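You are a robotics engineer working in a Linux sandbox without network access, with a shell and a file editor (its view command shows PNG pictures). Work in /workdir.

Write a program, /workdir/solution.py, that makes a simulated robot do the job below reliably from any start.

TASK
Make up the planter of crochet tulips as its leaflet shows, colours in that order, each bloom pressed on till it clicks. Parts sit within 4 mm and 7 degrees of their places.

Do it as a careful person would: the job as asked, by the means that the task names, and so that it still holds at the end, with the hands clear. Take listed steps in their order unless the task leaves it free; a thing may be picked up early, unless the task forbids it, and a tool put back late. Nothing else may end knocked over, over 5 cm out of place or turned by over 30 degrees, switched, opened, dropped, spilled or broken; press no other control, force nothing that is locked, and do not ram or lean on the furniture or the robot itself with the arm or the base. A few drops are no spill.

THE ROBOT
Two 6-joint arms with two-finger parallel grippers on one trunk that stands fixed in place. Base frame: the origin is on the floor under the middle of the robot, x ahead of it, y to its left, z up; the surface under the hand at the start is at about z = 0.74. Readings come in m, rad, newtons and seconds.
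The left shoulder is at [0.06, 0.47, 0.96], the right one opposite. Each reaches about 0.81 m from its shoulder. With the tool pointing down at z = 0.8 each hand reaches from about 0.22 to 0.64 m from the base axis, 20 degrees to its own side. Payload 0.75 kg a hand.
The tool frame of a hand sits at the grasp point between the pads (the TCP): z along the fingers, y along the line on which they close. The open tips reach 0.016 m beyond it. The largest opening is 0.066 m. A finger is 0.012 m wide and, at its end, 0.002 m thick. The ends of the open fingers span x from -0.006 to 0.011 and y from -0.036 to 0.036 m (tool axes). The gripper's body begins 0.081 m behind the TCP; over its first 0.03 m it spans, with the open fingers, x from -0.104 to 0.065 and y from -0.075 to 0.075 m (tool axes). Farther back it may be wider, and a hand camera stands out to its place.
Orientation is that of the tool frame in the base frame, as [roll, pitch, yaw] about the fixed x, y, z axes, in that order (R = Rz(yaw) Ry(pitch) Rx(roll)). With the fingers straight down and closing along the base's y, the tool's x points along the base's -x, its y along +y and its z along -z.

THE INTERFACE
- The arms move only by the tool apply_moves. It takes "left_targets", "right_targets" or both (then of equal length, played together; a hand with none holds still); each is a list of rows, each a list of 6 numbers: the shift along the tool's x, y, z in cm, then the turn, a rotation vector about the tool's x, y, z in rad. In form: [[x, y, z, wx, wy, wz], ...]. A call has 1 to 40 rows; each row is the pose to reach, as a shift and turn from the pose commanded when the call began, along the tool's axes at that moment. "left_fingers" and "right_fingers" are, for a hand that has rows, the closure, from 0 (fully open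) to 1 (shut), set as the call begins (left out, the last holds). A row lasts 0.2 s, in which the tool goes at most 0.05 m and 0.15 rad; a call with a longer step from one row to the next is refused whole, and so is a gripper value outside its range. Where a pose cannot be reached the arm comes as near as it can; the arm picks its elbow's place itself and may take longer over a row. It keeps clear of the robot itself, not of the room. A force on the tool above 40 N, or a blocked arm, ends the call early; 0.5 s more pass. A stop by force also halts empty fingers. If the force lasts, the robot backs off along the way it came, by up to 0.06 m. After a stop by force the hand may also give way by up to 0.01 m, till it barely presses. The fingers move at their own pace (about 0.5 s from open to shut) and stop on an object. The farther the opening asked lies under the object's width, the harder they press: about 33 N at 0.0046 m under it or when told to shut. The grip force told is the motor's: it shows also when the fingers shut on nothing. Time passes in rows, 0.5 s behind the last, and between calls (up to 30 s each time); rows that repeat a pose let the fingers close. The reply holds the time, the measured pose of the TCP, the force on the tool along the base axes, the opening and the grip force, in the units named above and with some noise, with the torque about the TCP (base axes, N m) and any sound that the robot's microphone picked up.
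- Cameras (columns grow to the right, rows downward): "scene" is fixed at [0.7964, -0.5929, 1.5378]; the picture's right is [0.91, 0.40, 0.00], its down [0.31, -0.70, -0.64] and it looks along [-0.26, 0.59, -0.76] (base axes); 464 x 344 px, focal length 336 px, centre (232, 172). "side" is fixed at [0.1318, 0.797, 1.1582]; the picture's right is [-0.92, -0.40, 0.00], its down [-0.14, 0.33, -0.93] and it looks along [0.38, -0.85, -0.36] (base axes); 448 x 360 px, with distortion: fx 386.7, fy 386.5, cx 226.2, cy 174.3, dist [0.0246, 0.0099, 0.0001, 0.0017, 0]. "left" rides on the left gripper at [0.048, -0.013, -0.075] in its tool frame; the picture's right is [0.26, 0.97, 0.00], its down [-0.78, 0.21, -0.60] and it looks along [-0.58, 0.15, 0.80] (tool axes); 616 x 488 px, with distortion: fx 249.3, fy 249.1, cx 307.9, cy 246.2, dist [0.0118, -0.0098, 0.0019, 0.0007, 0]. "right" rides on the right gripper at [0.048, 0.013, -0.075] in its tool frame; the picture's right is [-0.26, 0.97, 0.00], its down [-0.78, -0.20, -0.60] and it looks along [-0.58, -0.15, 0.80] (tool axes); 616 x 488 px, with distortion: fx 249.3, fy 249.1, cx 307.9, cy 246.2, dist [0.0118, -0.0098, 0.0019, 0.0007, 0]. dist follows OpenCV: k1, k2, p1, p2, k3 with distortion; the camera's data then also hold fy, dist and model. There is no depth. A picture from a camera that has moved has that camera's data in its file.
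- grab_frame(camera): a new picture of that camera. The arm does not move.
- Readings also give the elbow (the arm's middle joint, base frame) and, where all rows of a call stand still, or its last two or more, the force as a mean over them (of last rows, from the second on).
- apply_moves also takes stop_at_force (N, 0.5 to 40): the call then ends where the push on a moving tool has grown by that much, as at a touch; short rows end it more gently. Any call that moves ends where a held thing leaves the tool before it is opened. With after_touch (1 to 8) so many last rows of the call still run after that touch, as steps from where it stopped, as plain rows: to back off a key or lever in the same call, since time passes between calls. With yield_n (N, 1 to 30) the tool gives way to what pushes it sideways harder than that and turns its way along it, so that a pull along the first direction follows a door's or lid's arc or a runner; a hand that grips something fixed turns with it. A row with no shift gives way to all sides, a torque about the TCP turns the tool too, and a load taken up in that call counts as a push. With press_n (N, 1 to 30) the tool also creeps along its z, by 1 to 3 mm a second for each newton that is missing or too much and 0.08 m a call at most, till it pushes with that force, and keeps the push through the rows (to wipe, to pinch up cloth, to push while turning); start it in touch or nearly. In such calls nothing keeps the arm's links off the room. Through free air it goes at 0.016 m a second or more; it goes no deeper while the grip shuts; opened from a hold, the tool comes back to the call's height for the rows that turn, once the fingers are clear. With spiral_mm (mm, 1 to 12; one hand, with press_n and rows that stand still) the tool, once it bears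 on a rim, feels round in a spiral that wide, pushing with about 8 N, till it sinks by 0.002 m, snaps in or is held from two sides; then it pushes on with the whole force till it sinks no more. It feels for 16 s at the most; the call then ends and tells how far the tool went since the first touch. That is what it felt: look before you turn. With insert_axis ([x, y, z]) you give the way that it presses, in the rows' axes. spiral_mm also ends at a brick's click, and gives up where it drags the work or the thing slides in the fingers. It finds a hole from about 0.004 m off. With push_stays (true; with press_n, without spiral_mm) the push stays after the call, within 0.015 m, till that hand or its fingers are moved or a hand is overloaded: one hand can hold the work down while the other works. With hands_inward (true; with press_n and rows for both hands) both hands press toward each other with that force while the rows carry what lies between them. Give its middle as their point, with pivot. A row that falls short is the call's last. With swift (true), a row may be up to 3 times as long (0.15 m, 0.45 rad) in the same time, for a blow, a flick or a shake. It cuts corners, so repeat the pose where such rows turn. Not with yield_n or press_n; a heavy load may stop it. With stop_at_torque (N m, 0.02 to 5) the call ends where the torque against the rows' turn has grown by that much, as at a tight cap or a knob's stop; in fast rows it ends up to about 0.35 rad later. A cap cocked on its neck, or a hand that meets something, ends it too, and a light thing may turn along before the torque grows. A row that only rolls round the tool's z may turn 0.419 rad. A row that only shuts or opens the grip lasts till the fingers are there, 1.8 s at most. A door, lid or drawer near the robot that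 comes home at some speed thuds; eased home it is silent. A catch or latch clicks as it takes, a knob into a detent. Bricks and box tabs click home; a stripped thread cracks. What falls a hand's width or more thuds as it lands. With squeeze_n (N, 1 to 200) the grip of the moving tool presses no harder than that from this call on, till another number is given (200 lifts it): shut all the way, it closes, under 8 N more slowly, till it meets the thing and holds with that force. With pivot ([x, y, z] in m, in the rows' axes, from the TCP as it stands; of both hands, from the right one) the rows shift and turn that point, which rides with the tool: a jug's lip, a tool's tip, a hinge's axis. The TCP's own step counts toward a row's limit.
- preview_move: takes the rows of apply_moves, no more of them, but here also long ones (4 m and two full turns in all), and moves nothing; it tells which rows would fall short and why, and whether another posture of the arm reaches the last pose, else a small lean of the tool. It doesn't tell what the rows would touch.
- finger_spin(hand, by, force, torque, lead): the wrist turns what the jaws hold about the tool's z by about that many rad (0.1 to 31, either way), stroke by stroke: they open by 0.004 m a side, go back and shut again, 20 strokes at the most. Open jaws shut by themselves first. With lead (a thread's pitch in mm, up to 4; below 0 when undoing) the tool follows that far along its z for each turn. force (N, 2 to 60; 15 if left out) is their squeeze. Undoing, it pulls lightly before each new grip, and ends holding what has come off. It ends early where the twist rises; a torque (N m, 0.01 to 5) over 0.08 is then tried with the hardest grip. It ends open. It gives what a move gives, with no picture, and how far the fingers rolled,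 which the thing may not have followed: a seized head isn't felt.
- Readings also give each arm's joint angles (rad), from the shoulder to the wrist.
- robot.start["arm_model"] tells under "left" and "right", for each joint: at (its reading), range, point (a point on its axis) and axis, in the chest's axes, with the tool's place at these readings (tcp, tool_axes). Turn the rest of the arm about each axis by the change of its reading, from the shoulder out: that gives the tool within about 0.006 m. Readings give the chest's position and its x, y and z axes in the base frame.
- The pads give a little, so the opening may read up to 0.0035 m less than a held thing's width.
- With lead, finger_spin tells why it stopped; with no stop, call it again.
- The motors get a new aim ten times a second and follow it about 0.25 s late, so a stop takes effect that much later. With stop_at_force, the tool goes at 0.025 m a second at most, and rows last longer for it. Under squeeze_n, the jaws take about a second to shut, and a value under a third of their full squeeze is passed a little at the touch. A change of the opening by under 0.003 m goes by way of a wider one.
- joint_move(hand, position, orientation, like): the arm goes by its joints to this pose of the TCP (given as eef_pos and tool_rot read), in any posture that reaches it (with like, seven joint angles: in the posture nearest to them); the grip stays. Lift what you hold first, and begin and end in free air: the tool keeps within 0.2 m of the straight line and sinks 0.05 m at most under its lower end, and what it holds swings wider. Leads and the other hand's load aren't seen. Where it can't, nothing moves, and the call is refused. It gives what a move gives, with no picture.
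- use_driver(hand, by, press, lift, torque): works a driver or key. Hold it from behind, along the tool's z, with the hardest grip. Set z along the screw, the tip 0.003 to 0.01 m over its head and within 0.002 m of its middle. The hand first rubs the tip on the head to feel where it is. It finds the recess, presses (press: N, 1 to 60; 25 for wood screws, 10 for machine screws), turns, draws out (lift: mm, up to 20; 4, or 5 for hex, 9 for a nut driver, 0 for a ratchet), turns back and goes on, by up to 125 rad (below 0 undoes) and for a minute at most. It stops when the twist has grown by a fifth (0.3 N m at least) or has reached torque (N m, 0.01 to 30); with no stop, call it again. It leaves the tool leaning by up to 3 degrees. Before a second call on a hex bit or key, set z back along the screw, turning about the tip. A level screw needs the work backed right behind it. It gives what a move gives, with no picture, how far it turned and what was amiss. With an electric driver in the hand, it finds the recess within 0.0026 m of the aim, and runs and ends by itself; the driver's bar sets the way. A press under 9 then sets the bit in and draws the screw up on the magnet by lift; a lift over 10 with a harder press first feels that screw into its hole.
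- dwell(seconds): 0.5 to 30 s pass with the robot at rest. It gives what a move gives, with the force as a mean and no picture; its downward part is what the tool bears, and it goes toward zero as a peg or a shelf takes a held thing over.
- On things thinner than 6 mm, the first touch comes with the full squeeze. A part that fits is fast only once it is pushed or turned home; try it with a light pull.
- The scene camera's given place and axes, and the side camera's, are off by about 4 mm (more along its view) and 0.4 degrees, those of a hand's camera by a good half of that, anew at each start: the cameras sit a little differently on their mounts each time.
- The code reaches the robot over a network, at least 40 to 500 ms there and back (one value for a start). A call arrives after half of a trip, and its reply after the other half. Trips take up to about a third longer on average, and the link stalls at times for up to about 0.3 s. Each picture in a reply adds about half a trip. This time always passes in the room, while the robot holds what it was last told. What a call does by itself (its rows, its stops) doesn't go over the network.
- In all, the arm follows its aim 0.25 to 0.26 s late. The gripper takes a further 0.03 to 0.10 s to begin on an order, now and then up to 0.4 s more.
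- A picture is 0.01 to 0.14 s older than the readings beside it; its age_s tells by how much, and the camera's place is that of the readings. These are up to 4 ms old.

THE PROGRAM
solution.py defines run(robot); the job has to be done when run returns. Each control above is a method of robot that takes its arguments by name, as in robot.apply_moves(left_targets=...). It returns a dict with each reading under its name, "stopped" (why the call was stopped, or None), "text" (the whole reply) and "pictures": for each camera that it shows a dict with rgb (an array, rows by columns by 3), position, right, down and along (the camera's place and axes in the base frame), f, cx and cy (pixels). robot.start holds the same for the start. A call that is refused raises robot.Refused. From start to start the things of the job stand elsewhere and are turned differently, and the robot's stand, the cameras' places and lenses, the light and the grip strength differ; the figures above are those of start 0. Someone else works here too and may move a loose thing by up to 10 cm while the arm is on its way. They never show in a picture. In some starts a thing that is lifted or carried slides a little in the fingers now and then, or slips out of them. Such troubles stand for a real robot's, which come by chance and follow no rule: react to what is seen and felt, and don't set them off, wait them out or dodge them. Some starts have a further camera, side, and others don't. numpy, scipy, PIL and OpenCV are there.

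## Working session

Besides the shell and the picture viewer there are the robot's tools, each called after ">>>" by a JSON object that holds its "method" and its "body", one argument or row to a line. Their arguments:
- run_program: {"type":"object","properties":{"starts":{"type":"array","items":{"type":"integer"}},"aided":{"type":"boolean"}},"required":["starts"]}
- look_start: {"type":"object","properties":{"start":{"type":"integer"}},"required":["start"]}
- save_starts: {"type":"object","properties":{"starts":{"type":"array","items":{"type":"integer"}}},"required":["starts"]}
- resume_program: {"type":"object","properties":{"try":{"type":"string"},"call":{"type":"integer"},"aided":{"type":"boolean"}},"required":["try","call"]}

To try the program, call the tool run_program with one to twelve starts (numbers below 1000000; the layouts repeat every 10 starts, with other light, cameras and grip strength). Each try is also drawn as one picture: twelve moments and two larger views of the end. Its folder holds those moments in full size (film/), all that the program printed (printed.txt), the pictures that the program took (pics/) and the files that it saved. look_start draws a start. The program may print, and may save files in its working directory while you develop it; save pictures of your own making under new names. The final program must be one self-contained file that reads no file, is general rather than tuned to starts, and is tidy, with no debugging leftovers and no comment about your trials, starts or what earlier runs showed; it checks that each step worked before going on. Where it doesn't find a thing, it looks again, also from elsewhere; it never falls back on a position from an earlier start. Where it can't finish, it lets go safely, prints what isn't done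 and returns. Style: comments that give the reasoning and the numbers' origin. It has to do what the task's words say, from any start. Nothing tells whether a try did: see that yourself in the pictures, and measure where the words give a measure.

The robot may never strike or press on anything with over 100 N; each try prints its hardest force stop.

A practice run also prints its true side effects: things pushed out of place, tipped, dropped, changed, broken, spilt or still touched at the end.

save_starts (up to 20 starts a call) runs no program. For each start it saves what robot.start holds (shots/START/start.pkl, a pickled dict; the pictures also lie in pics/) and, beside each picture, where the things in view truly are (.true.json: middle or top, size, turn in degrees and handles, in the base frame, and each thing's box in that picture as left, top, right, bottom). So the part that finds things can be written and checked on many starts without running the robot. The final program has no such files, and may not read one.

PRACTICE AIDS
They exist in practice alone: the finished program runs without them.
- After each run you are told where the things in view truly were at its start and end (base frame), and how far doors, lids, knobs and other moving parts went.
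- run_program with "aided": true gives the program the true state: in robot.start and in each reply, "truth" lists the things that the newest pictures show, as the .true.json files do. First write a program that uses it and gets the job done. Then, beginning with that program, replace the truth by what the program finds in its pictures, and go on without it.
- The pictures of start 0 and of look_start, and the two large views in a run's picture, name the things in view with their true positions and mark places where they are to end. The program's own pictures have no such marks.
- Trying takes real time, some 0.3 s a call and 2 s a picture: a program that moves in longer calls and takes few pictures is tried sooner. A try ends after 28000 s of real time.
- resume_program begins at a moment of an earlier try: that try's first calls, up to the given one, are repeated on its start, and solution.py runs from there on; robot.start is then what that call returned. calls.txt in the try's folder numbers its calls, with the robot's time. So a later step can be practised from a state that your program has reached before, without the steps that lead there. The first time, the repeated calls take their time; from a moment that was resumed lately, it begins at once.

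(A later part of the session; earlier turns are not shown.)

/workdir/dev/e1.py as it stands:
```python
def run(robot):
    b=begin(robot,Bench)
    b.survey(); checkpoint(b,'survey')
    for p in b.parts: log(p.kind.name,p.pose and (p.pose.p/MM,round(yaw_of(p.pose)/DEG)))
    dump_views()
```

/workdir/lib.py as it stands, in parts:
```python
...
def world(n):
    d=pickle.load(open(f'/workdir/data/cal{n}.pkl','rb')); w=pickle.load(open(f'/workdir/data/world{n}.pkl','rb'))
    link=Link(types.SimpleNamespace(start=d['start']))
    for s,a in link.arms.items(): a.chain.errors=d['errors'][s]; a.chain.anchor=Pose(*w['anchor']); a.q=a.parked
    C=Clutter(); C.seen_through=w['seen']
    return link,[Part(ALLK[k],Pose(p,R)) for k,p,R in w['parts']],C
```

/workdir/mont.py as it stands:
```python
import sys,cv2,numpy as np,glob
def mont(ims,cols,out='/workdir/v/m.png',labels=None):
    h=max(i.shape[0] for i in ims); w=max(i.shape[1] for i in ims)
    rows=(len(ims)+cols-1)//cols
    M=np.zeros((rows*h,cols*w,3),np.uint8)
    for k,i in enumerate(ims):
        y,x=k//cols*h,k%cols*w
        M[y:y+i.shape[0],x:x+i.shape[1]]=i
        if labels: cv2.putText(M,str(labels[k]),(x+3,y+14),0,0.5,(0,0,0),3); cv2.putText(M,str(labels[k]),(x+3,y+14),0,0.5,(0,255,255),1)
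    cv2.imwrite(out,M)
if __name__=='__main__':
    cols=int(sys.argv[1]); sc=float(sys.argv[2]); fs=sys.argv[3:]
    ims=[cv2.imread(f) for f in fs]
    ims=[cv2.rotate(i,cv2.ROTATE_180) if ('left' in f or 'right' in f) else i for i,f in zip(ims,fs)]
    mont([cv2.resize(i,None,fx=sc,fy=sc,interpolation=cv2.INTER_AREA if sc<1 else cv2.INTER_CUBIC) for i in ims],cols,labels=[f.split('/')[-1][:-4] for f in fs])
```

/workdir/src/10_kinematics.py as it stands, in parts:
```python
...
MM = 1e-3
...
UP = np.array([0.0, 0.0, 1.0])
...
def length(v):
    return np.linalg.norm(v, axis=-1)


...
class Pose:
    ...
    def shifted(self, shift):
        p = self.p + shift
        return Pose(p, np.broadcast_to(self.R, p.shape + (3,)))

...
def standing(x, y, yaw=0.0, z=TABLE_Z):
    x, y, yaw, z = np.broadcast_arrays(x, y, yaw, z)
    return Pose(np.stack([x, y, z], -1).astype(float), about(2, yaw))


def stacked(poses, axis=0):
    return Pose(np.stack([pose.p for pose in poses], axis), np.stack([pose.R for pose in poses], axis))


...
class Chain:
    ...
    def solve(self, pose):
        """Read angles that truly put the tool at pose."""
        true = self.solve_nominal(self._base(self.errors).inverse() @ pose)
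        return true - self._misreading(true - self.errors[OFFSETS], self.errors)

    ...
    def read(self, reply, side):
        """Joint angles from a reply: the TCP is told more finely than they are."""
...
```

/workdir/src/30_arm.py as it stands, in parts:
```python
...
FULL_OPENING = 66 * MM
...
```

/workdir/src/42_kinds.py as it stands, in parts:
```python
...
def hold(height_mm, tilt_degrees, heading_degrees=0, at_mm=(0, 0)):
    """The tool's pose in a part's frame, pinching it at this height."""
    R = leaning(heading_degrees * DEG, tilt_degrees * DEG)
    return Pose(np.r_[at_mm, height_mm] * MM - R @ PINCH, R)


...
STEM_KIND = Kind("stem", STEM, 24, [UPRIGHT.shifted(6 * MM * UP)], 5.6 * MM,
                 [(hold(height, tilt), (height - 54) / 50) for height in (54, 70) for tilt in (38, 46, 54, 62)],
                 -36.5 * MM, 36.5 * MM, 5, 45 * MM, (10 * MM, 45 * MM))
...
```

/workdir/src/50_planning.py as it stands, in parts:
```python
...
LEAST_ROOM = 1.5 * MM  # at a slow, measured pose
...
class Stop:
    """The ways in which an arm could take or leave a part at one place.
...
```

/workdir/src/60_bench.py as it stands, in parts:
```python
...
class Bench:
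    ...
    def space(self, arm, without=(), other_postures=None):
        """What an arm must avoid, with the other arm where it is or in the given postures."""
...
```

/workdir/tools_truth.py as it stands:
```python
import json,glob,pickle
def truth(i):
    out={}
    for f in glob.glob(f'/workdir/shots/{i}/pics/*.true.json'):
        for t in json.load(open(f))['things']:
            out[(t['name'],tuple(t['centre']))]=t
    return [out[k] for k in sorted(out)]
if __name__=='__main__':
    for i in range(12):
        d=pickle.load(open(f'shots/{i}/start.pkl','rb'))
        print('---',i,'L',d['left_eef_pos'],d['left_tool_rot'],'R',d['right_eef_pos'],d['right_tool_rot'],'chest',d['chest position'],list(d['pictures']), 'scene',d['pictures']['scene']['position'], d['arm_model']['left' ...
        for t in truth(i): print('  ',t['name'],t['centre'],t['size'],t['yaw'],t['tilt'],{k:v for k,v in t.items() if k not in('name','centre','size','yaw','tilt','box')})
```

```bash
cd /workdir; cat src/50_planning.py src/60_bench.py lib.py
```

```text
# ----------------------------------------------------------------------------
# Planning: room for the hand, routes, holds and places to watch from
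# ----------------------------------------------------------------------------

PLENTY = 40 * MM  # larger gaps are not told apart
LEAST_ROOM = 1.5 * MM  # at a slow, measured pose
TRAVEL_ROOM = 20 * MM  # on the move, where the arm trails and cuts corners
LINK_RADIUS = 40 * MM
BETWEEN_ARMS = 15 * MM  # extra, since the robot's own guard bends the moves before they touch


def link_axes(arm, q):
    """Points along the upper arm and the forearm."""
    elbow, wrist = arm.chain.links(q)[:2]
    share = np.linspace(0, 1, 9)[:, None]
    return np.concatenate([elbow[..., None, :] + share * (end - elbow)[..., None, :]
                           for end in (arm.chain.shoulder, wrist)], axis=-2)


def arm_skin(arm, q, opening):
    """Points on the surface of an arm and its hand."""
    finger = FINGER.skin[::3] + [0, opening / 2, 0]
    hand = np.vstack([finger, finger * [1, -1, 1], HAND_BODY.skin[::12]])
    ball = LINK_RADIUS * unit([way for way in itertools.product((-1, 0, 1), repeat=3) if any(way)])
    return np.vstack([arm.chain.tool(q).place(hand), (link_axes(arm, q)[:, None] + ball).reshape(-1, 3)])


class Space:
    """The things that one arm has to keep clear of: the table, points on things and on the other arm."""

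    def __init__(self, arm, things, other_arm=np.zeros((0, 3))):
        self.arm = arm
        self.points = np.vstack([things, other_arm])
        self.extra = np.r_[np.zeros(len(things)), np.full(len(other_arm), BETWEEN_ARMS)]
        self.tree = cKDTree(self.points)

    def room(self, q, opening, load=None):
        """The smallest gap in each posture; load holds points of a held part, in the tool frame."""
        tools = self.arm.chain.tool(q)
        finger = FINGER.corners + [0, opening / 2, 0]
        corners = np.vstack([finger, finger * [1, -1, 1], HAND_BODY.corners])
        room = np.minimum(tools.place(corners)[..., 2].min(-1) - TABLE_Z, PLENTY)
        room = np.minimum(room, self._gaps(link_axes(self.arm, q), LINK_RADIUS))
        if load is not None:
            carried = tools.place(load)
            room = np.min([room, self._gaps(carried, 2 * MM), carried[..., 2].min(-1) - TABLE_Z], axis=0)
        low, high = corners.min(0) - PLENTY, corners.max(0) + PLENTY
        middles = tools.place((low + high) / 2)
        for k in np.flatnonzero(room > 0):
            near = np.flatnonzero(((self.points - middles[k]) ** 2).sum(1) < length(high - low) ** 2 / 4)
            local = tools[k].local(self.points[near])
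            within = ((local > low) & (local < high)).all(1)
            local, extra = local[within], self.extra[near[within]]
            local[:, 1] = np.abs(local[:, 1])
            gaps = np.minimum(HAND_BODY.gap(local), FINGER.gap(local - [0, opening / 2, 0]))
            room[k] = (gaps - extra).min(initial=room[k])
        return room

    def _gaps(self, centres, radius):
        gaps, nearest = self.tree.query(centres, distance_upper_bound=PLENTY + BETWEEN_ARMS + radius)
        return (gaps - radius - np.r_[self.extra, 0][nearest]).min(-1)

    def route(self, start, goal, opening, load=None):
        """Postures from start to goal: the shortest free way over a few points between them.

        The ends may be tight; the room asked for grows with the distance from them.
        """
        chain, ends = self.arm.chain, np.array([start, goal])
        tools, end_room = chain.tool(ends), self.room(ends, opening, load)
        vias = [chain.solve(tools.shifted(UP * up * MM - tools.R[..., 2] * back * MM))
                for up, back in ((0, 50), (40, 0), (50, 50), (100, 20), (60, 120), (170, 60))]
        random = np.random.default_rng(0)
        mixes = random.dirichlet([1] * 3, 30) @ np.vstack([vias[-1], self.arm.parked]) + random.normal(0, 0.15, (30, 6))
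        nodes = np.vstack(vias + [self.arm.parked, mixes])
        nodes = np.vstack([ends, nodes[chain.possible(nodes)]])
        sweep = length((nodes[:, None] - nodes) * [0.5, 0.5, 0.4, 0.15, 0.2, 0.1])  # about what the hand moves
        cost, free = sweep + 0.03, set()

        def leg(i, j):
            return np.linspace(nodes[i], nodes[j], int(sweep[i, j] / (12 * MM)) + 3)

        def blocked(i, j):
            way = length(chain.tool(leg(i, j)).p[:, None] - tools.p)
            need = np.minimum((end_room - 2 * MM + 0.2 * way).min(1), TRAVEL_ROOM)
            return (self.room(leg(i, j), opening, load) < need).any()

        while True:
            before = sparse.csgraph.dijkstra(cost, indices=0, return_predecessors=True)[1]
            if before[1] < 0:
                raise Trouble(f"there is no free way for the {self.arm.side} arm")
            way = [1]
            while way[0]:
                way.insert(0, before[way[0]])
            for i, j in zip(way, way[1:]):
                if (i, j) not in free and blocked(i, j):
                    cost[i, j] = cost[j, i] = np.inf
                    break
                free.add((i, j))
            else:
                return np.vstack([leg(i, j)[1:] for i, j in zip(way, way[1:])])


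class Stop:
    """The ways in which an arm could take or leave a part at one place.

    tools is a table of tool poses, a row for each way to turn the part and a
    column for each hold. The part goes straight up or down by rise; the open
    hand comes from or goes to a pose that is away (up, back). Each way has a cost, at first only for
    the arm's strain; the lack of room, which is slow to work out, is added on demand.
    """

    def __init__(self, arm, tools, rise, away, width, opening):
        self.tools, self.width, self.opening = tools, width, opening
        self.away = UP * away[0] - tools.R[..., 2] * away[1]
        shifts = [self.away * share for share in (0, 0.35, 1)] + [UP * rise * share for share in (0.15, 0.5, 1)]
        self.q = arm.chain.solve(stacked([tools.shifted(shift) for shift in shifts], tools.p.ndim - 1))
        # Where the wrist would spin on so short a way, it is nearly straight in between.
        smooth = np.abs(self.q - self.q[..., :1, :]).max((-1, -2)) < 1.2
        strain = arm.chain.strain(self.q)
        self.cost = np.where(smooth, (strain[..., 0] + strain.max(-1)) / 2, np.inf)
        self.checked = set()

    def check(self, space, index):
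        q = self.q[index]
        room = min(space.room(q[:3], self.opening).min(), space.room(q[3:], self.width).min())
        self.cost[index] += np.inf if room < LEAST_ROOM else 3 * max(1 - room / (14 * MM), 0) ** 2
        self.checked.add(index)


def taking(arm, kind, poses):
    """The stop at which a part is picked up from a pose, or from each of an array of poses."""
    return Stop(arm, kind.tools(poses), kind.lift, kind.approach, kind.width, min(kind.width + 16 * MM, FULL_OPENING))


def leaving(arm, kind, tools, rise):
    return Stop(arm, tools, rise, (12 * MM, 40 * MM), kind.width, min(kind.width + 8 * MM, FULL_OPENING))


def best_hold(space, stops, dislike=0.0):
    """The cheapest hold that serves at all stops: its cost, its column and its row at each."""
    while True:
        total = dislike + sum(stop.cost.min(0) for stop in stops)
        column = total.argmin()
        rows = [stop.cost[:, column].argmin() for stop in stops]
        unchecked = [(stop, row) for stop, row in zip(stops, rows) if (row, column) not in stop.checked]
        if not unchecked or np.isinf(total[column]):
            return total[column], column, rows
        for stop, row in unchecked:
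            stop.check(space, (row, column))


def lookouts(space, points, parts, eyes, nearest):
    """Postures from which an arm's camera sees these points, the best first.

    A good one is near, is not hidden by the parts or a hand, and looks across
    the lines of sight from the eyes that have looked already.
    """
    arm, middle = space.arm, points.mean(0)
    around, up, far, lift, pan = (grid.ravel() for grid in np.meshgrid(
        np.arange(0, 360, 15) * DEG, np.array([22, 33, 45, 60]) * DEG, nearest * 1.25 ** np.arange(5),
        np.array([2, 14]) * DEG, np.array([-25, 0, 25]) * DEG))
    eye = middle + far[:, None] * (about(2, around) @ about(1, -up))[..., 0]
    tools = arm.looking(eye, eye + apply(about(2, pan), middle - eye), lift)
    q = arm.chain.solve(tools)
    strain = arm.chain.strain(q)
    able = np.isfinite(strain)
    eye, tools, q, strain, around, far = (column[able] for column in (eye, tools, q, strain, around, far))
    seen = np.zeros(len(q))
    for point in points:
        rays = unit(eye - point)
        met = [hand_entry(arm.other.tool, arm.other.opening, point, rays),
               hand_entry(UPRIGHT, FULL_OPENING, arm.chain.mount().p, -apply(transposed(tools.R), rays), body=False)]
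        met += [part.kind.shape.entries(part.pose.local(point), rays @ part.pose.R).min(1)
                for part in parts if length(part.pose.p - point) < 0.25]
        # What stands close behind is in the way too if it is green, like most that is measured.
        behind = [part.kind.shape.entries(part.pose.local(point), -rays @ part.pose.R, 2 * MM).min(1)
                  for part in parts if part.kind in (STEM_KIND, LEAVES_KIND)]
        seen += np.isinf(np.min(met, axis=0)) * (1 - 0.7 * np.isfinite(np.min(behind + [far * np.inf], axis=0)))
    worth = (seen / len(points)) ** 2 / far / (1 + strain / 2)
    for k, earlier in enumerate(eyes):
        apart = around - np.arctan2(*(earlier - middle)[1::-1])
        worth *= 0.1 + (np.sin(apart) ** 2 if k == 0 else np.minimum(wrap(apart) ** 2, 0.3))
    for k in np.argsort(-worth):
        if worth[k] > 0 and space.room(q[k:k + 1], FULL_OPENING)[0] > TRAVEL_ROOM:
            yield q[k]


# ----------------------------------------------------------------------------
# The bench: what is where, and looking and moving about on it
# ----------------------------------------------------------------------------

# Places of the left camera (x, y, z) and the spots on the table that it looks at
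# (x, y); the right one mirrors them. They cover all that the arm can reach from
# several sides, and turn each joint enough to calibrate it.
SURVEY = np.array([(.25, .45, 1.10, .40, .45), (.45, .52, 1.12, .64, .47), (.42, .50, 1.05, .45, .10),
                   (.55, .40, 1.10, .50, .17), (.52, .33, 1.10, .70, .28), (.46, .16, 1.06, .76, .00),
                   (.38, .12, 1.12, .56, .02), (.28, .08, 1.10, .40, -.06), (.32, .14, 1.05, .70, .20),
                   (.35, .22, 1.08, .50, .42), (.30, .25, 1.12, .48, .24), (.22, .30, 1.10, .30, .14),
                   (.24, .16, 1.10, .25, -.02), (.27, .42, 1.10, .26, .26), (.30, .42, 1.05, .62, .05)])

KIT = [PLANTER_KIND, PAD_KIND, RACK_KIND, *BLOOM_KINDS.values(), TOADSTOOL_KIND] + [LEAVES_KIND, STEM_KIND] * 5
SEEN_WELL = 0.4  # true parts have half of their outline or more confirmed, ghosts a quarter


class Bench:
    def __init__(self, robot):
        self.link = Link(robot)
        self.arms = list(self.link.arms.values())
        self.parts = [Part(kind) for kind in KIT]
        self.planter, self.pad, self.rack = self.parts[:3]
        self.clutter = Clutter()

    def placed(self, without=()):
        """The parts whose places are known, apart from those in a hand."""
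        held = [arm.held for arm in self.arms]
        return [part for part in self.parts if part.pose and part not in held and part not in without]

    def space(self, arm, without=(), other_postures=None):
        """What an arm must avoid, with the other arm where it is or in the given postures."""
        other = arm.other
        postures = [other.q] if other_postures is None else other_postures
        moving = [arm_skin(other, q, other.opening) for q in postures]
        if other.held:
            moving += [other.chain.tool(q).place(other.load) for q in postures]
        return Space(arm, np.vstack([self.clutter.skin] + [part.skin for part in self.placed(without)]),
                     np.vstack(moving))

    def go(self, arm, q):
        if np.abs(q - arm.q).max() > 0.02:
            arm.follow(self.space(arm).route(arm.q, q, arm.opening, arm.load))

    def park(self, arm):
        self.go(arm, arm.parked)
        if not arm.aim_known:
            arm.regain_aim()

    def look(self, arm):
        """Take a picture, and note the loose parts that are no longer where they were."""
        view = arm.look()
        self.clutter.carve(view)
        for part in self.placed():
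            if not part.fitted and length(part.pose.p - view.pose.p) < 0.45 and view.emptiness(part.skin) > 0.55:
                print(f"The {part.kind.name} has left its place.")
                part.pose = None
        return view

    def tour(self):
        """Pictures of the whole table from high above all things, by one arm after the other."""
        views = []
        for arm in self.arms:
            mirror = np.array([1, np.sign(arm.chain.shoulder[1]), 1])
            for row in SURVEY:
                pose = arm.looking(row[:3] * mirror, np.r_[row[3:], TABLE_Z + 0.02] * mirror, 14 * DEG)
                arm.follow(np.linspace(arm.q, arm.chain.solve(pose), 20))
                views.append(arm.look())
            arm.follow(np.linspace(arm.q, arm.parked, 20))
        return views

    def survey(self):
        """Calibrate the arms and find the kit. Returns the pictures."""
        for arm in self.arms:
            arm.follow(np.linspace(arm.q, arm.parked, 20), learn=False)
            arm.regain_aim()
        views = self.tour()
        for arm in self.arms:
            arm.learn_camera([view for view in views if view.arm is arm])
        calibrate(views, {arm.side: arm.chain for arm in self.arms})
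        self.find_lost(Slices(views), standing_only=True)
        self.level(views)
        for view in views:
            self.clutter.carve(view)
        for part in self.placed():
            self.clutter.forget(part)
        return views

    def level(self, views):
        """Calibration leaves the table a few mm off level: fit a plane through the parts' feet."""
        feet = np.array([part.pose.p - part.kind.rests[0].p for part in self.placed()])
        if len(feet) < 8:
            raise Trouble("the kit is not on the table")
        middle = feet.mean(0)
        slope = least_squares(lambda slope: (feet - middle) @ np.r_[slope[:2], 1] + slope[2], np.zeros(3),
                              loss="soft_l1", f_scale=1 * MM).x
        R = swing(unit(np.r_[slope[:2], 1]), UP)
        anchor = Pose(np.r_[middle[:2], TABLE_Z + slope[2]] - R @ middle, R)
        for arm in self.arms:
            arm.chain.anchor = anchor
        for thing in views + self.placed():
            thing.pose = anchor @ thing.pose
        for part in self.placed():
            guess = self.guess(part, 3)
            fit([guess], views, 3 * MM)
            part.pose = guess.pose

    def guess(self, part, shift_mm):
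        """A guess that a part is where it was last seen, resting as it did."""
        kind, pose = part.kind, part.pose
        rivals = [other for other in self.placed([part]) if length(other.pose.p - pose.p) < 0.22
                  and {kind, other.kind} <= {STEM_KIND, LEAVES_KIND}]
        on_table = abs(pose.R[2, 2]) > 0.99 and abs(part.skin[:, 2].min() - TABLE_Z) < 4 * MM
        if on_table and pose.R[2, 2] > 0:
            pose = standing(*pose.p[:2], yaw_of(pose))
        tops = [other.skin[:, 2].max() for other in (self.rack, self.pad)
                if other is not part and other.pose and other.kind.shape.gap(other.pose.local(pose.p)) < 0]
        lean = 0.3 if on_table else 2.5
        swivel = np.clip(shift_mm * MM / length(kind.shape.corners[:, :2]).max() / DEG, 0.5, 6)
        return Guess(EYELETS if part is self.pad and part.fitted else kind.shape, pose,
                     spread((shift_mm, shift_mm, 1), (lean, lean, swivel)), floor=max(tops, default=0) + 1 * MM,
                     rivals=rivals)

    def find_lost(self, slices, standing_only=False):
        lost = [part for part in self.parts if not part.pose and part not in [arm.held for arm in self.arms]]
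        for kind in dict.fromkeys(part.kind for part in lost):
            wanted = [part for part in lost if part.kind is kind]
            rests = kind.rests[:1] if standing_only else kind.rests
            for part, guess in zip(wanted, slices.find(kind, len(wanted), rests, self.placed())):
                part.pose = guess.pose

    def watch(self, arm, points, eyes, nearest, without=(), other_postures=None):
        """Take an arm to the best place from which it sees these points, and look."""
        space = self.space(arm, other_postures=other_postures)
        for q in itertools.islice(lookouts(space, points, self.placed(without), eyes, nearest), 6):
            try:
                path = self.space(arm).route(arm.q, q, arm.opening)
            except Trouble:
                continue
            if arm.opening < FULL_OPENING - 3 * MM:
                arm.fingers(FULL_OPENING)
            arm.follow(path)
            return self.look(arm)
        raise Trouble(f"the {arm.side} arm has no place to watch from")
import sys,glob,pickle,time,types,os; sys.path.insert(0,'/workdir')
for _f in sorted(glob.glob('/workdir/src/*.py')): exec(compile(open(_f).read(),_f,'exec'))
from mont import mont
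from tools_truth import truth
np.set_printoptions(precision=2,suppress=True,linewidth=170)
def toview(d,link):
    v=View.__new__(View); v.__dict__.update({k:x for k,x in d.items() if k not in('hands','cache','tool')}); v.pose=Pose(*d['pose']); v.arm=link.arms[d['side']]; o=v.arm.other
    v.other=(o,o.chain.solve(Pose(np.array([0.30,np.sign(o.chain.shoulder[1])*0.5,1.05]),leaning(0,0.1))),.066)
    if 'hands' in d:
        p,R,op=d['hands'][o.side]; v.other=(o,o.chain.solve(Pose(p,R)),op); v.tools={s:Pose(*h[:2]) for s,h in d['hands'].items()}
    return v
def bgr(v,rot=True): return np.ascontiguousarray(v.rgb[::-1,::-1,::-1] if rot else v.rgb[...,::-1])
def survey(n):
    d=pickle.load(open(f'/workdir/data/cal{n}.pkl','rb'))
    link=Link(types.SimpleNamespace(start=d['start']))
    for s,a in link.arms.items(): a.chain.errors=d['errors'][s]
    V=[toview(x,link) for x in d['views']]
    for a in link.arms.values(): a.learn_camera([v for v in V if v.arm is a])
    return link,V,d['points']
PAL={'other':(128,128,0),'white':(255,255,255),'dark':(60,60,60),'table':(120,160,220),'purple':(140,0,220),'pink':(255,130,200),'soil':(110,60,10),'clay':(255,110,40),'wood':(240,210,140),'red':(255,0,0),'yellow':(255,240,0),'green':(0,190,0),'hidden':(0,0,0)}
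def labim(L): return np.array([PAL[k][::-1] for k in COLOUR],np.uint8)[L]
def crop(v,gs,px=300,c=None,half=None,gamma=.7,lab=False,found=True):
    """zoom on guesses with model outline (cyan) and found edges (magenta)"""
    if c is None: c=gs[0].pose.place(gs[0].shape.corners).mean(0)
    if half is None: half=length(gs[0].pose.place(gs[0].shape.corners)-c).max()*1.2
    uv=v.project(c); h=half/v.pixel_size(c); k=px/(2*h)
    M=np.array([[-k,0,px/2+k*uv[0]],[0,-k,px/2+k*uv[1]]])
    im=cv2.warpAffine(labim(v.labels) if lab else (255*(v.rgb[...,::-1]/255.)**gamma).astype(np.uint8),M,(px,px),flags=cv2.INTER_NEAREST if lab else cv2.INTER_CUBIC)
    def dots(P,col):
        for x,y in v.project(P)@M[:,:2].T+M[:,2]:
            if 0<=x<px and 0<=y<px: cv2.circle(im,(int(x*4),int(y*4)),4,col,-1,cv2.LINE_AA,2)
    for g in gs:
        P=g.shape.outline(g.pose.local(v.pose.p))[0]
        if len(P): dots(g.pose.place(P),(255,255,0))
        if found:
            e=trace(g,v,2*MM,True); ok=np.isfinite(e.offset)
            if ok.any(): dots(e.points[ok]+e.outward[ok]*e.offset[ok,None],(255,0,255))
    return im
ALLK={k.name:k for k in [PLANTER_KIND,PAD_KIND,RACK_KIND,STEM_KIND,LEAVES_KIND,TOADSTOOL_KIND,*BLOOM_KINDS.values()]}
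def world(n):
    d=pickle.load(open(f'/workdir/data/cal{n}.pkl','rb')); w=pickle.load(open(f'/workdir/data/world{n}.pkl','rb'))
    link=Link(types.SimpleNamespace(start=d['start']))
    for s,a in link.arms.items(): a.chain.errors=d['errors'][s]; a.chain.anchor=Pose(*w['anchor']); a.q=a.parked
    C=Clutter(); C.seen_through=w['seen']
    return link,[Part(ALLK[k],Pose(p,R)) for k,p,R in w['parts']],C
```

View /workdir/runs/034_start1/film.png

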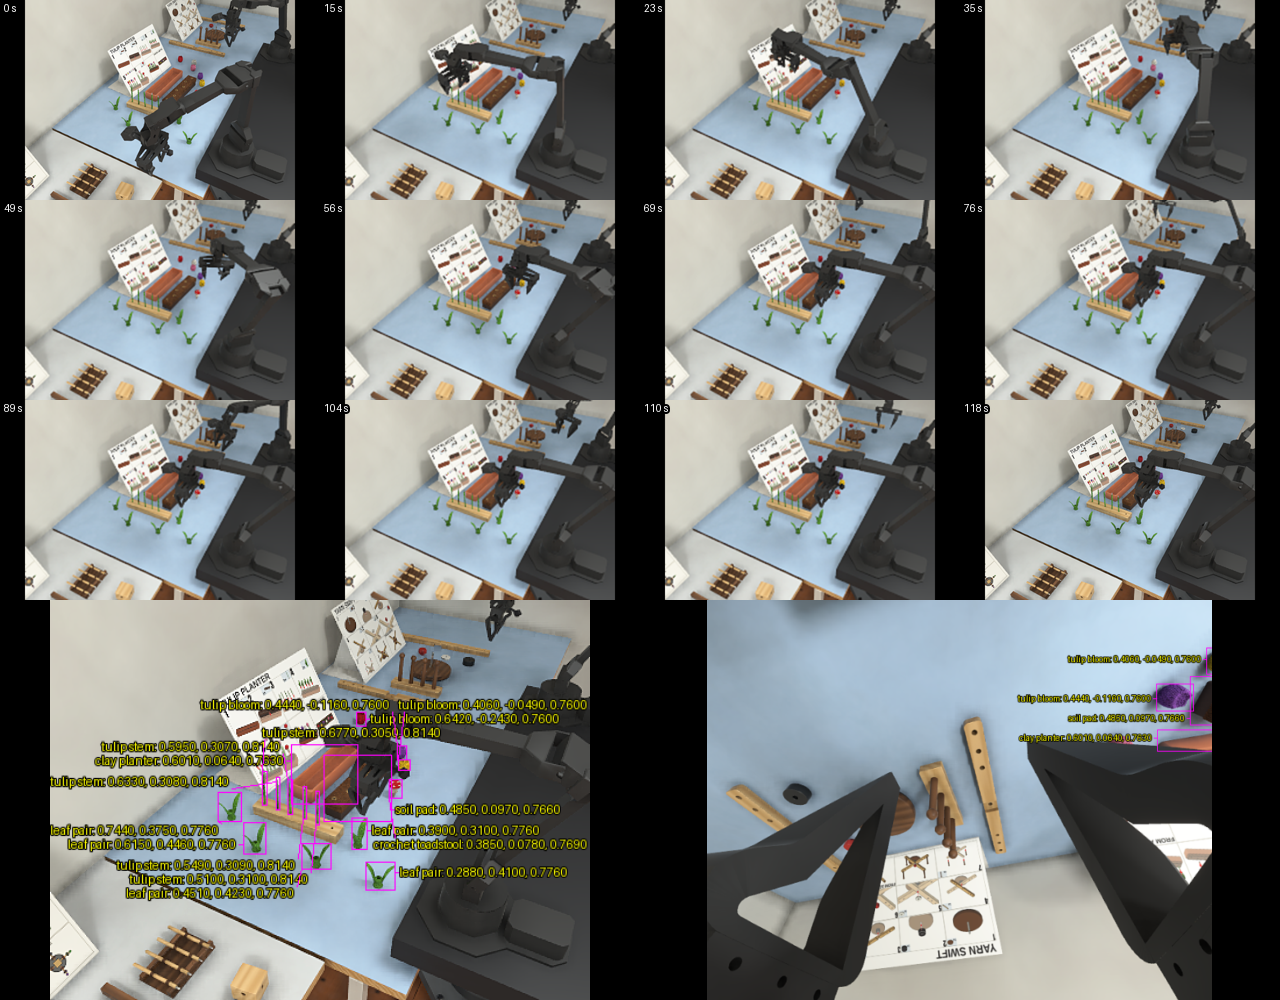

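```bash
cd /workdir; cat runs/034_start1/printed.txt | tail -40; cat dev/lay.py; cat /tmp/e1.py; cat mont.py; ls data v; cat dev/mkworld.py
```

```text
exec(open('/workdir/lib.py').read())
ims=[]
for n in range(10):
    T={}
    for i in (n,n+10):
        for t in truth(i): T[(t['name'],round(t['centre'][0],2),round(t['centre'][1],2))]=t
    im=np.full((430,560,3),255,np.uint8); px=lambda p:(int(280-(p[1]-0.08)*520),int(430-(p[0]-0.03)*520))
    for sy in (.47,-.47):
        for r,c in ((.595,(200,200,200)),(.77,(220,220,255))): cv2.circle(im,px((.06,sy)),int(r*520),c,1)
    for x in np.arange(.2,.81,.1): cv2.putText(im,'%.1f'%x,(0,px((x,0))[1]),0,.35,(0,0,0))
    for y in np.arange(-.4,.61,.2): cv2.putText(im,'%.1f'%y,(px((0,y))[0]-8,425),0,.35,(0,0,0))
    for t in T.values():
        B=standing(*t['centre'][:2],t['yaw']*DEG); s=np.array(t['size'])/2
        col={'clay planter':(0,80,200),'soil pad':(20,40,80),'tulip stem':(0,0,0),'leaf pair':(0,160,0),'tulip bloom':(200,0,200),'crochet toadstool':(0,0,255)}[t['name']]
        cv2.polylines(im,[np.array([px(B.place([a*s[0],b*s[1],0])) for a,b in((1,1),(1,-1),(-1,-1),(-1,1))])],True,col,2)
        if t['name'] in('clay planter','soil pad'): print(n,t['name'],t['centre'][:2],t['yaw'],end=' | ')
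    print(); ims.append(im)
mont(ims,4,labels=list(range(10)))
exec(open('/workdir/lib.py').read())
for n in map(int,sys.argv[1:]):
    link,parts,C=world(n); t0=time.time(); cs=C.skin; out=[]
    def space(arm,without): return Space(arm,np.vstack([cs]+[p.skin for p in parts if p not in without]))
    pl,pad=parts[:2]
    for arm in link.arms.values():
        k=PAD_KIND; seat=pl.pose@standing(0,0,0,k.seat)
        st=[taking(arm,k,pad.pose),leaving(arm,k,k.tools(seat),k.depth+.03)]
        c,h,r=best_hold(space(arm,[pad,pl]),st,k.dislike)
        out.append(f'pad {arm.side[0]} {c:.1f} hold {h//4*-20+20},{h%4} ({st[0].cost.min():.1f},{st[1].cost.min():.1f})')
    for p in parts[3:]:
        cc=[best_hold(space(a,[p]),[taking(a,p.kind,p.pose)])[0] for a in link.arms.values()]
        out.append(p.kind.name[:2]+'%.1f/%.1f'%tuple(cc))
    print(n,' '.join(out).replace('inf','-'),round(time.time()-t0))
import sys,cv2,numpy as np,glob
def mont(ims,cols,out='/workdir/v/m.png',labels=None):
    h=max(i.shape[0] for i in ims); w=max(i.shape[1] for i in ims)
    rows=(len(ims)+cols-1)//cols
    M=np.zeros((rows*h,cols*w,3),np.uint8)
    for k,i in enumerate(ims):
        y,x=k//cols*h,k%cols*w
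        M[y:y+i.shape[0],x:x+i.shape[1]]=i
        if labels: cv2.putText(M,str(labels[k]),(x+3,y+14),0,0.5,(0,0,0),3); cv2.putText(M,str(labels[k]),(x+3,y+14),0,0.5,(0,255,255),1)
    cv2.imwrite(out,M)
if __name__=='__main__':
    cols=int(sys.argv[1]); sc=float(sys.argv[2]); fs=sys.argv[3:]
    ims=[cv2.imread(f) for f in fs]
    ims=[cv2.rotate(i,cv2.ROTATE_180) if ('left' in f or 'right' in f) else i for i,f in zip(ims,fs)]
    mont([cv2.resize(i,None,fx=sc,fy=sc,interpolation=cv2.INTER_AREA if sc<1 else cv2.INTER_CUBIC) for i in ims],cols,labels=[f.split('/')[-1][:-4] for f in fs])
data:
cal1.pkl
cal10.pkl
cal12.pkl
cal17.pkl
cal2.pkl
cal3.pkl
cal4.pkl
cal5.pkl
cal6.pkl
cal7.pkl
cal8.pkl
cal9.pkl
poses1.pkl
poses10.pkl
poses12.pkl
poses17.pkl
poses2.pkl
poses3.pkl
poses4.pkl
poses5.pkl
poses6.pkl
poses7.pkl
poses8.pkl
poses9.pkl
world1.pkl
world10.pkl
world12.pkl
world17.pkl
world2.pkl
world3.pkl
world4.pkl
world5.pkl
world6.pkl
world7.pkl
world8.pkl
world9.pkl

v:
a.png
a_left.png
a_right.png
m.png
m2.png
s0_left.png
s0_right.png
s0_scene.png
s0_side.png
scan00.png
scan01.png
scan02.png
exec(open('/workdir/lib.py').read())
for n in map(int,sys.argv[1:]):
    link,V,P=survey(n); S=Slices(V); t0=time.time(); parts=[]; out=[]
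    for kind,c in [(PLANTER_KIND,1),(PAD_KIND,1),(RACK_KIND,1),(STEM_KIND,5),(LEAVES_KIND,5)]+[(k,1) for k in BLOOM_KINDS.values()]+[(TOADSTOOL_KIND,1)]:
        G=S.find(kind,c+1,kind.rests[:1],parts); parts+=[Part(kind,g.pose) for g in G[:c]]
        out.append(kind.name[:3]+' '+','.join('%d'%(100*g.agreement) for g in G))
    feet=np.array([p.pose.p-p.kind.rests[0].p for p in parts]); A=np.c_[feet[:,:2]-[.5,0],np.ones(len(feet))]
    co=np.linalg.lstsq(A,feet[:,2]-TABLE_Z,rcond=None)[0]; r=(feet[:,2]-TABLE_Z-A@co)/MM
    print(n,' | '.join(out),read_leaflet(V)==list(BLOOMS),round(time.time()-t0)); print('   plane',co*1e3,r.round(1))
    C=Clutter()
    for p in parts: p.pose=p.pose.shifted(-UP*(np.r_[p.pose.p[:2]-[.5,0],1]@co))
    R=swing(unit([-co[0],-co[1],1]),UP); An=Pose(np.array([.5,0,TABLE_Z])-R@[.5,0,TABLE_Z+co[2]],R)
    for v in V: v.hands; v.pose=An@v.pose; C.carve(v)
    for p in parts: C.forget(p)
    im=cv2.resize(cv2.applyColorMap((C.filled.sum(2)*17).astype(np.uint8),cv2.COLORMAP_JET),None,fx=4,fy=4,interpolation=0)
    for p in parts:
        for x,y in ((p.skin[::3,:2]-[.095,-.785])*400).astype(int): im[min(x,im.shape[0]-1),y]=255
    cv2.imwrite(f'/tmp/cl{n}.png',im[::-1,::-1])
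    pickle.dump(dict(parts=[(p.kind.name,p.pose.p,p.pose.R) for p in parts],seen=C.seen_through,anchor=(An.p,An.R)),open(f'data/world{n}.pkl','wb'))
```

```bash
cd /workdir; export OMP_NUM_THREADS=1 OPENBLAS_NUM_THREADS=1; python3 dev/lay.py; python3 /tmp/e1.py 1 2 3 4 5 > /tmp/o1 & python3 /tmp/e1.py 6 7 8 9 10 > /tmp/o2; wait; cat /tmp/o1 /tmp/o2
```

```text
0 clay planter [0.561, -0.029] -94.0 | 0 soil pad [0.449, -0.032] -95.0 | 
1 clay planter [0.601, 0.064] 85.0 | 1 soil pad [0.485, 0.097] -96.0 | 
2 clay planter [0.444, 0.168] 176.0 | 2 soil pad [0.441, -0.073] 21.0 | 
3 clay planter [0.614, 0.125] -92.0 | 3 soil pad [0.444, 0.073] 88.0 | 
4 clay planter [0.573, 0.125] -84.0 | 4 soil pad [0.354, 0.069] -96.0 | 
5 clay planter [0.59, -0.024] 88.0 | 5 soil pad [0.339, -0.002] 9.0 | 
6 clay planter [0.615, -0.139] -83.0 | 6 soil pad [0.486, -0.126] -97.0 | 
7 clay planter [0.566, -0.049] -90.0 | 7 soil pad [0.37, -0.101] 90.0 | 
8 clay planter [0.552, -0.06] 96.0 | 8 soil pad [0.445, 0.05] -90.0 | 
9 clay planter [0.565, 0.077] -91.0 | 9 soil pad [0.454, 0.103] -93.0 | 
1 pad l - hold 20,0 (0.0,-) pad r - hold 20,0 (0.2,-) st2.8/- st1.2/- st0.3/- st2.0/- st0.0/- le1.4/- le1.7/- le-/- le1.5/- le1.9/- re-/0.3 ye0.3/0.0 pu-/0.0 wh-/0.0 pi-/0.1 to0.0/0.2 5
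2 pad l - hold 20,0 (-,0.0) pad r - hold 20,0 (0.0,-) st0.6/- st0.0/- st0.2/- st0.5/- st0.4/- le-/- le-/- le-/- le1.3/- le1.4/- re2.5/- ye-/1.7 pu-/0.0 wh-/0.0 pi-/- to0.5/- 4
3 pad l 1.9 hold -40,2 (0.0,1.0) pad r - hold 20,0 (0.0,-) st0.3/- st0.2/- st0.7/- st0.0/- st0.4/- le-/- le1.6/- le-/- le1.4/- le2.4/- re0.0/0.0 ye-/- pu-/0.0 wh-/0.1 pi0.0/1.2 to0.0/- 5
4 pad l 0.2 hold 0,3 (0.0,0.0) pad r - hold 20,0 (0.0,-) st0.7/- st0.7/- st3.6/- st2.0/- st0.0/- le1.4/- le-/- le2.1/- le1.4/- le1.6/- re-/- ye0.1/1.7 pu-/0.0 wh-/0.0 pi0.9/0.1 to0.0/- 4
5 pad l - hold 20,0 (0.0,-) pad r - hold 20,0 (0.0,1.0) st0.0/- st0.1/- st0.1/- st0.8/- st1.4/- le-/- le-/- le1.3/- le1.4/- le1.5/- re-/0.0 ye0.9/0.0 pu-/0.0 wh-/0.0 pi-/0.0 to0.0/1.2 4
6 pad l - hold 20,0 (-,-) pad r - hold 20,0 (0.0,-) st0.0/- st1.8/- st0.4/- st0.6/- st1.3/- le1.3/3.4 le1.3/- le1.2/- le-/- le1.2/2.0 re-/0.0 ye1.4/0.0 pu0.1/0.0 wh-/0.0 pi0.6/0.0 to0.0/- 5
7 pad l - hold 20,0 (0.0,-) pad r 1.0 hold -20,3 (0.0,0.3) st1.3/- st1.7/- st0.7/- st0.0/- st0.1/- le3.0/- le1.3/- le-/- le-/- le1.7/- re-/0.0 ye-/0.0 pu-/- wh-/0.0 pi-/0.0 to0.0/- 5
8 pad l 3.0 hold -60,3 (0.0,1.4) pad r 1.4 hold -20,3 (0.0,0.5) st0.1/- st0.0/- st1.8/- st0.7/- st0.1/- le1.5/- le1.6/- le1.7/- le1.5/- le1.4/- re-/2.8 ye-/0.0 pu-/- wh-/0.0 pi0.0/0.0 to1.5/- 4
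9 pad l 0.8 hold -20,3 (0.0,0.2) pad r - hold 20,0 (0.1,-) st0.0/- st0.8/- st0.3/- st1.4/- st0.5/- le1.2/- le1.9/- le-/- le2.0/- le-/- re-/0.1 ye-/0.0 pu-/- wh-/0.0 pi0.0/0.0 to0.9/- 4
10 pad l - hold 20,0 (0.0,-) pad r 1.0 hold -40,3 (0.0,0.2) st0.1/- st1.0/- st2.1/- st0.4/- st0.0/- le1.6/- le2.2/- le1.5/- le-/- le1.7/- re-/0.3 ye-/0.0 pu-/0.0 wh-/0.0 pi-/0.0 to0.0/1.1 4
```

View /workdir/v/m.png

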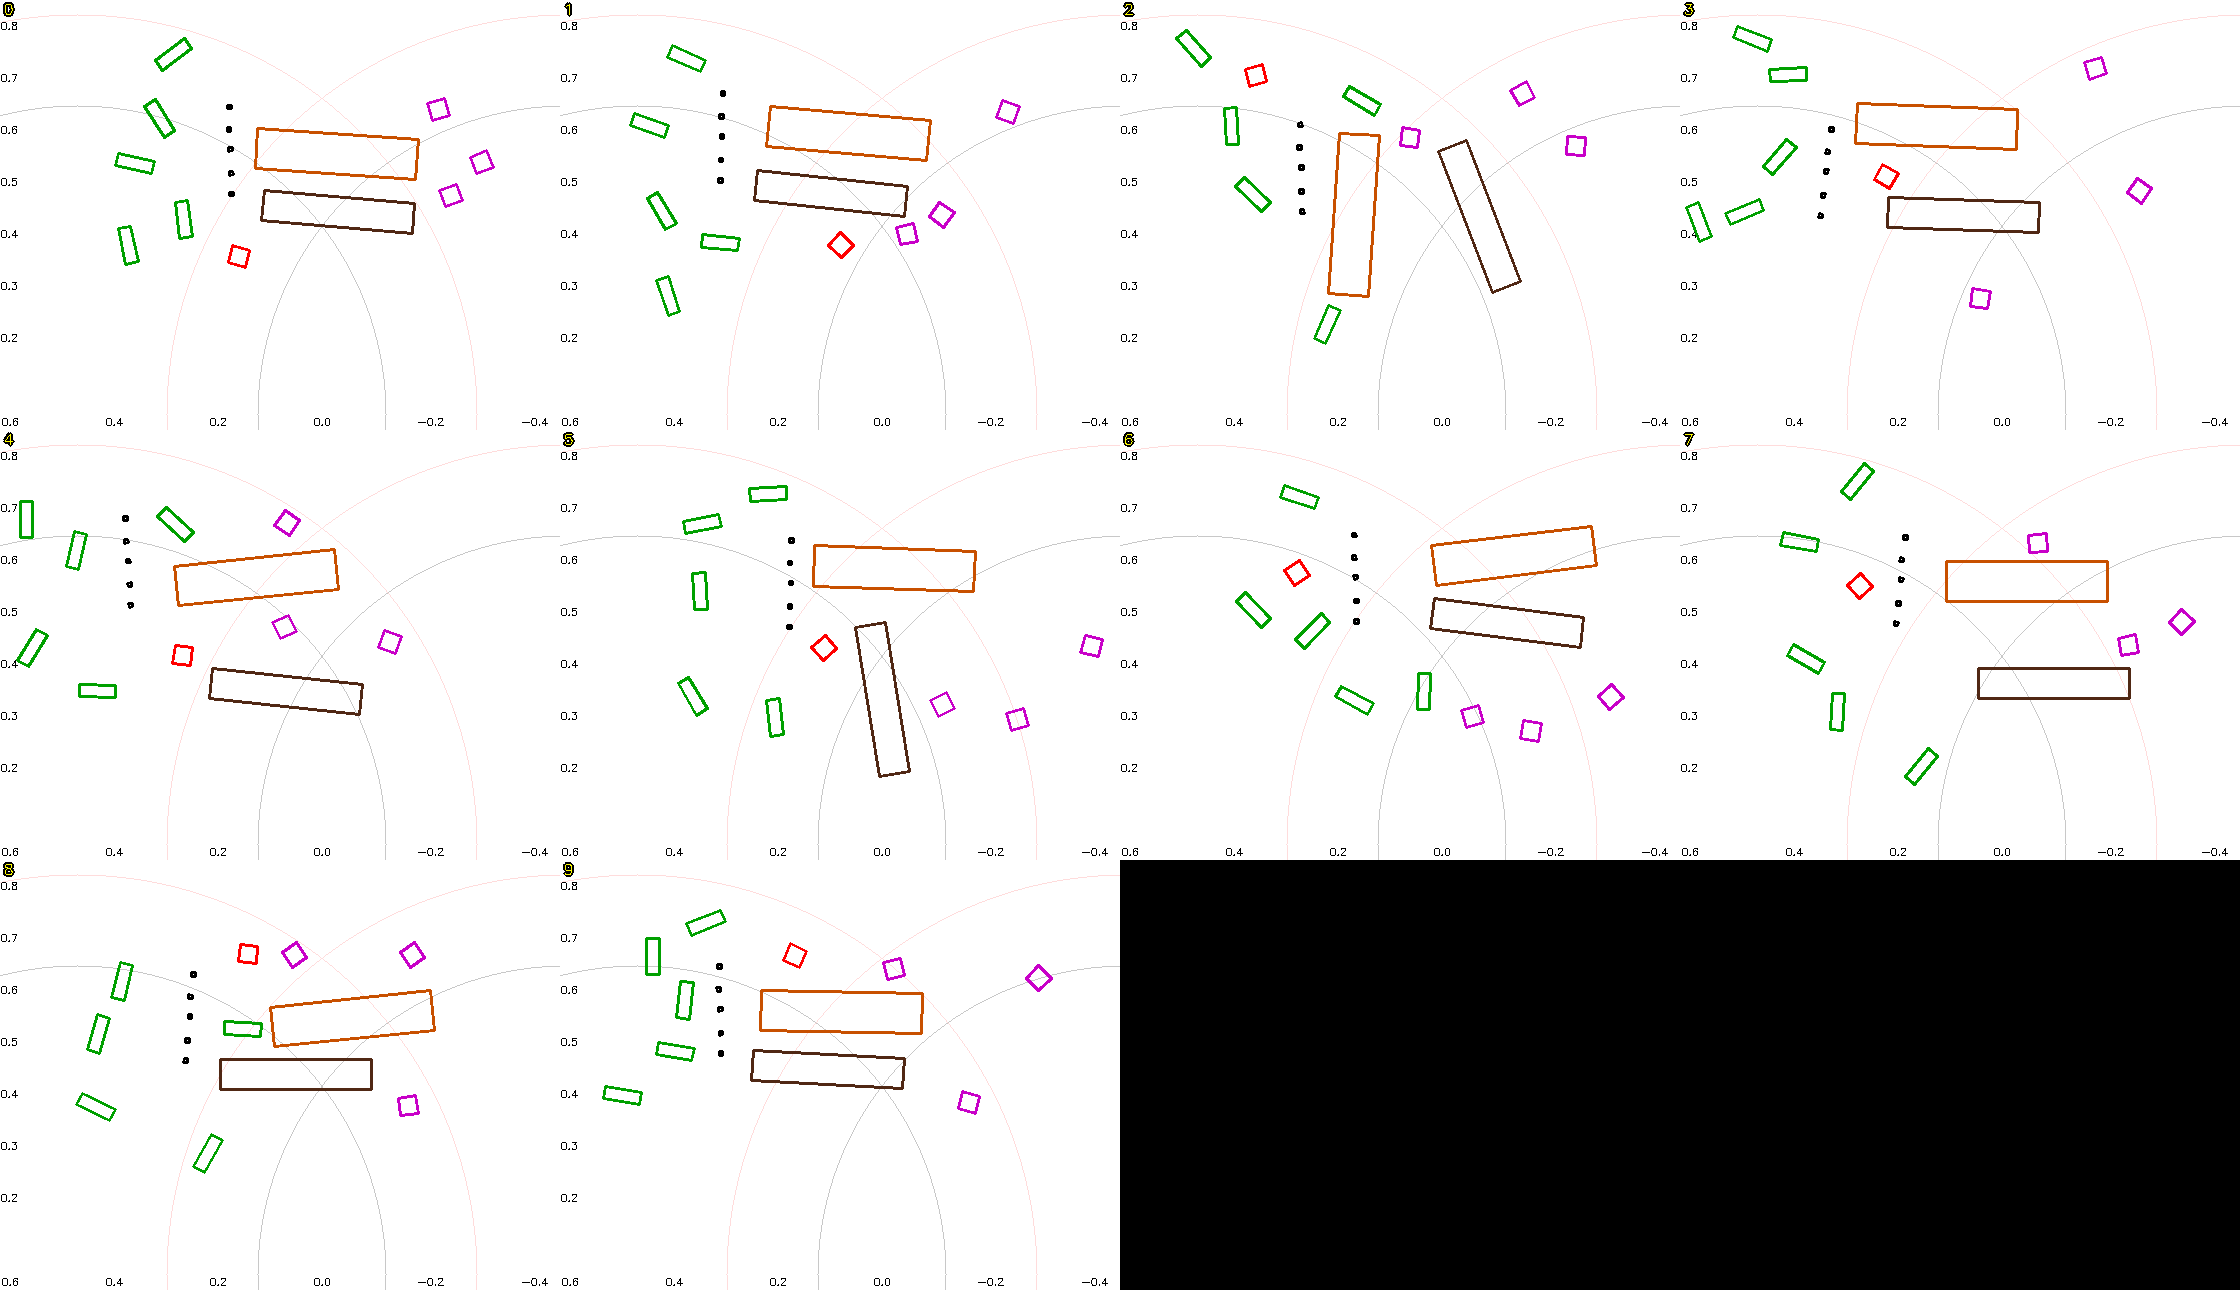

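```bash
cd /workdir; python3 - <<'EOF'
import re
p='src/50_planning.py'; s=open(p).read()
a=s.index('class Stop:'); b=s.index('def lookouts')
s=s[:a]+'''class Stop:
    """The ways in which an arm could take or leave a part at some places.

    tools is a table of tool poses by place, by way to turn the part and by hold.
    The part goes straight up or down by rise; the open hand comes from or goes to
    a pose that is away (up, back). Each way has a cost, at first only for the
    arm's strain; the lack of room, which is slow to work out, is added on demand.
    """

    def __init__(self, arm, tools, rise, away, width, opening):
        self.arm, self.tools, self.rise, self.away = arm, tools, rise, away
        self.width, self.opening, self.checked = width, opening, set()
        chain, R = arm.chain, tools.R
        near = length(tools.p - chain.hand * R[..., 2] - chain.shoulder) < chain.upper + chain.fore
        sensible = near & (R[..., 2, 2] < -0.25) & (np.abs(R[..., 2, 1]) < 0.2)  # from above, jaws level
        q = chain.solve(self.poses(sensible))
        # Where the wrist would spin on so short a way, it is nearly straight in between.
        smooth = np.abs(q - q[:, :1]).max((1, 2), initial=0) < 1.2
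        strain = chain.strain(q)
        self.cost = np.full(sensible.shape, np.inf)
        self.cost[sensible] = np.where(smooth, (strain[:, 0] + strain.max(1)) / 2, np.inf)

    def poses(self, index):
        """The tool at the part, on its way away (two poses) and on its way up (three)."""
        tools = self.tools[index]
        away = UP * self.away[0] - tools.R[..., 2] * self.away[1]
        shifts = [away * share for share in (0, 0.35, 1)] + [UP * self.rise * share for share in (0.15, 0.5, 1)]
        return stacked([tools.shifted(shift) for shift in shifts], tools.p.ndim - 1)

    def check(self, space, index):
        q = self.arm.chain.solve(self.poses(index))
        room = min(space.room(q[:3], self.opening).min(), space.room(q[3:], self.width).min())
        self.cost[index] += np.inf if room < LEAST_ROOM else 3 * max(1 - room / (14 * MM), 0) ** 2
        self.checked.add(index)


def taking(arm, kind, poses):
    """The stop at which a part is picked up from one of these poses."""
    return Stop(arm, kind.tools(poses), kind.lift, kind.approach, kind.width, min(kind.width + 16 * MM, FULL_OPENING))


def leaving(arm, kind, tools, rise):
    return Stop(arm, tools, rise, (12 * MM, 40 * MM), kind.width, min(kind.width + 8 * MM, FULL_OPENING))


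'''+s[b:]
open(p,'w').write(s)
EOF
export OMP_NUM_THREADS=1; cat > /tmp/t.py <<'EOF'
exec(open('/workdir/lib.py').read())
link,parts,C=world(1); arm=link.arms['left']
g=np.mgrid[.25:.6:.025,-.1:.3:.025].reshape(2,-1)
t=time.time(); s=taking(arm,STEM_KIND,standing(*g)); print(s.cost.shape,np.isfinite(s.cost).sum(),time.time()-t)
import cProfile; cProfile.run('taking(arm,STEM_KIND,standing(*g))',sort='tottime')
EOF
python3 /tmp/t.py | head -30
```

```text
(224, 24, 8) 19757 0.423830509185791
         825 function calls in 0.267 seconds

   Ordered by: internal time

   ncalls  tottime  percall  cumtime  percall filename:lineno(function)
        3    0.039    0.013    0.052    0.017 numeric.py:1556(cross)
       10    0.036    0.004    0.039    0.004 10_kinematics.py:43(about)
        1    0.033    0.033    0.065    0.065 10_kinematics.py:180(links)
        1    0.027    0.027    0.047    0.047 10_kinematics.py:243(solve_nominal)
       12    0.026    0.002    0.026    0.002 shape_base.py:380(stack)
        8    0.025    0.003    0.025    0.003 {method 'reduce' of 'numpy.ufunc' objects}
        3    0.021    0.007    0.089    0.030 10_kinematics.py:197(_lever)
        8    0.012    0.001    0.012    0.001 {method 'astype' of 'numpy.ndarray' objects}
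        4    0.010    0.003    0.015    0.004 10_kinematics.py:89(__matmul__)
        4    0.007    0.002    0.096    0.024 10_kinematics.py:213(<genexpr>)
        5    0.005    0.001    0.005    0.001 {built-in method numpy._core._multiarray_umath.c_einsum}
        1    0.004    0.004    0.012    0.012 10_kinematics.py:257(_leeway)
        1    0.003    0.003    0.168    0.168 10_kinematics.py:216(_misreading)
       11    0.002    0.000    0.002    0.000 {built-in method numpy.zeros}
        1    0.002    0.002    0.022    0.022 10_kinematics.py:266(strain)
        1    0.002    0.002    0.261    0.261 50_planning.py:114(__init__)
        1    0.002    0.002    0.165    0.165 10_kinematics.py:208(weight_torque)
        3    0.002    0.001    0.008    0.003 _linalg.py:2623(norm)
        1    0.001    0.001    0.227    0.227 10_kinematics.py:238(solve)
        1    0.001    0.001    0.098    0.098 {built-in method builtins.sum}
        1    0.001    0.001    0.267    0.267 50_planning.py:141(taking)
        1    0.001    0.001    0.001    0.001 10_kinematics.py:92(__getitem__)
        6    0.001    0.000    0.001    0.000 10_kinematics.py:106(shifted)
        2    0.000    0.000    0.000    0.000 _methods.py:98(_clip)
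```

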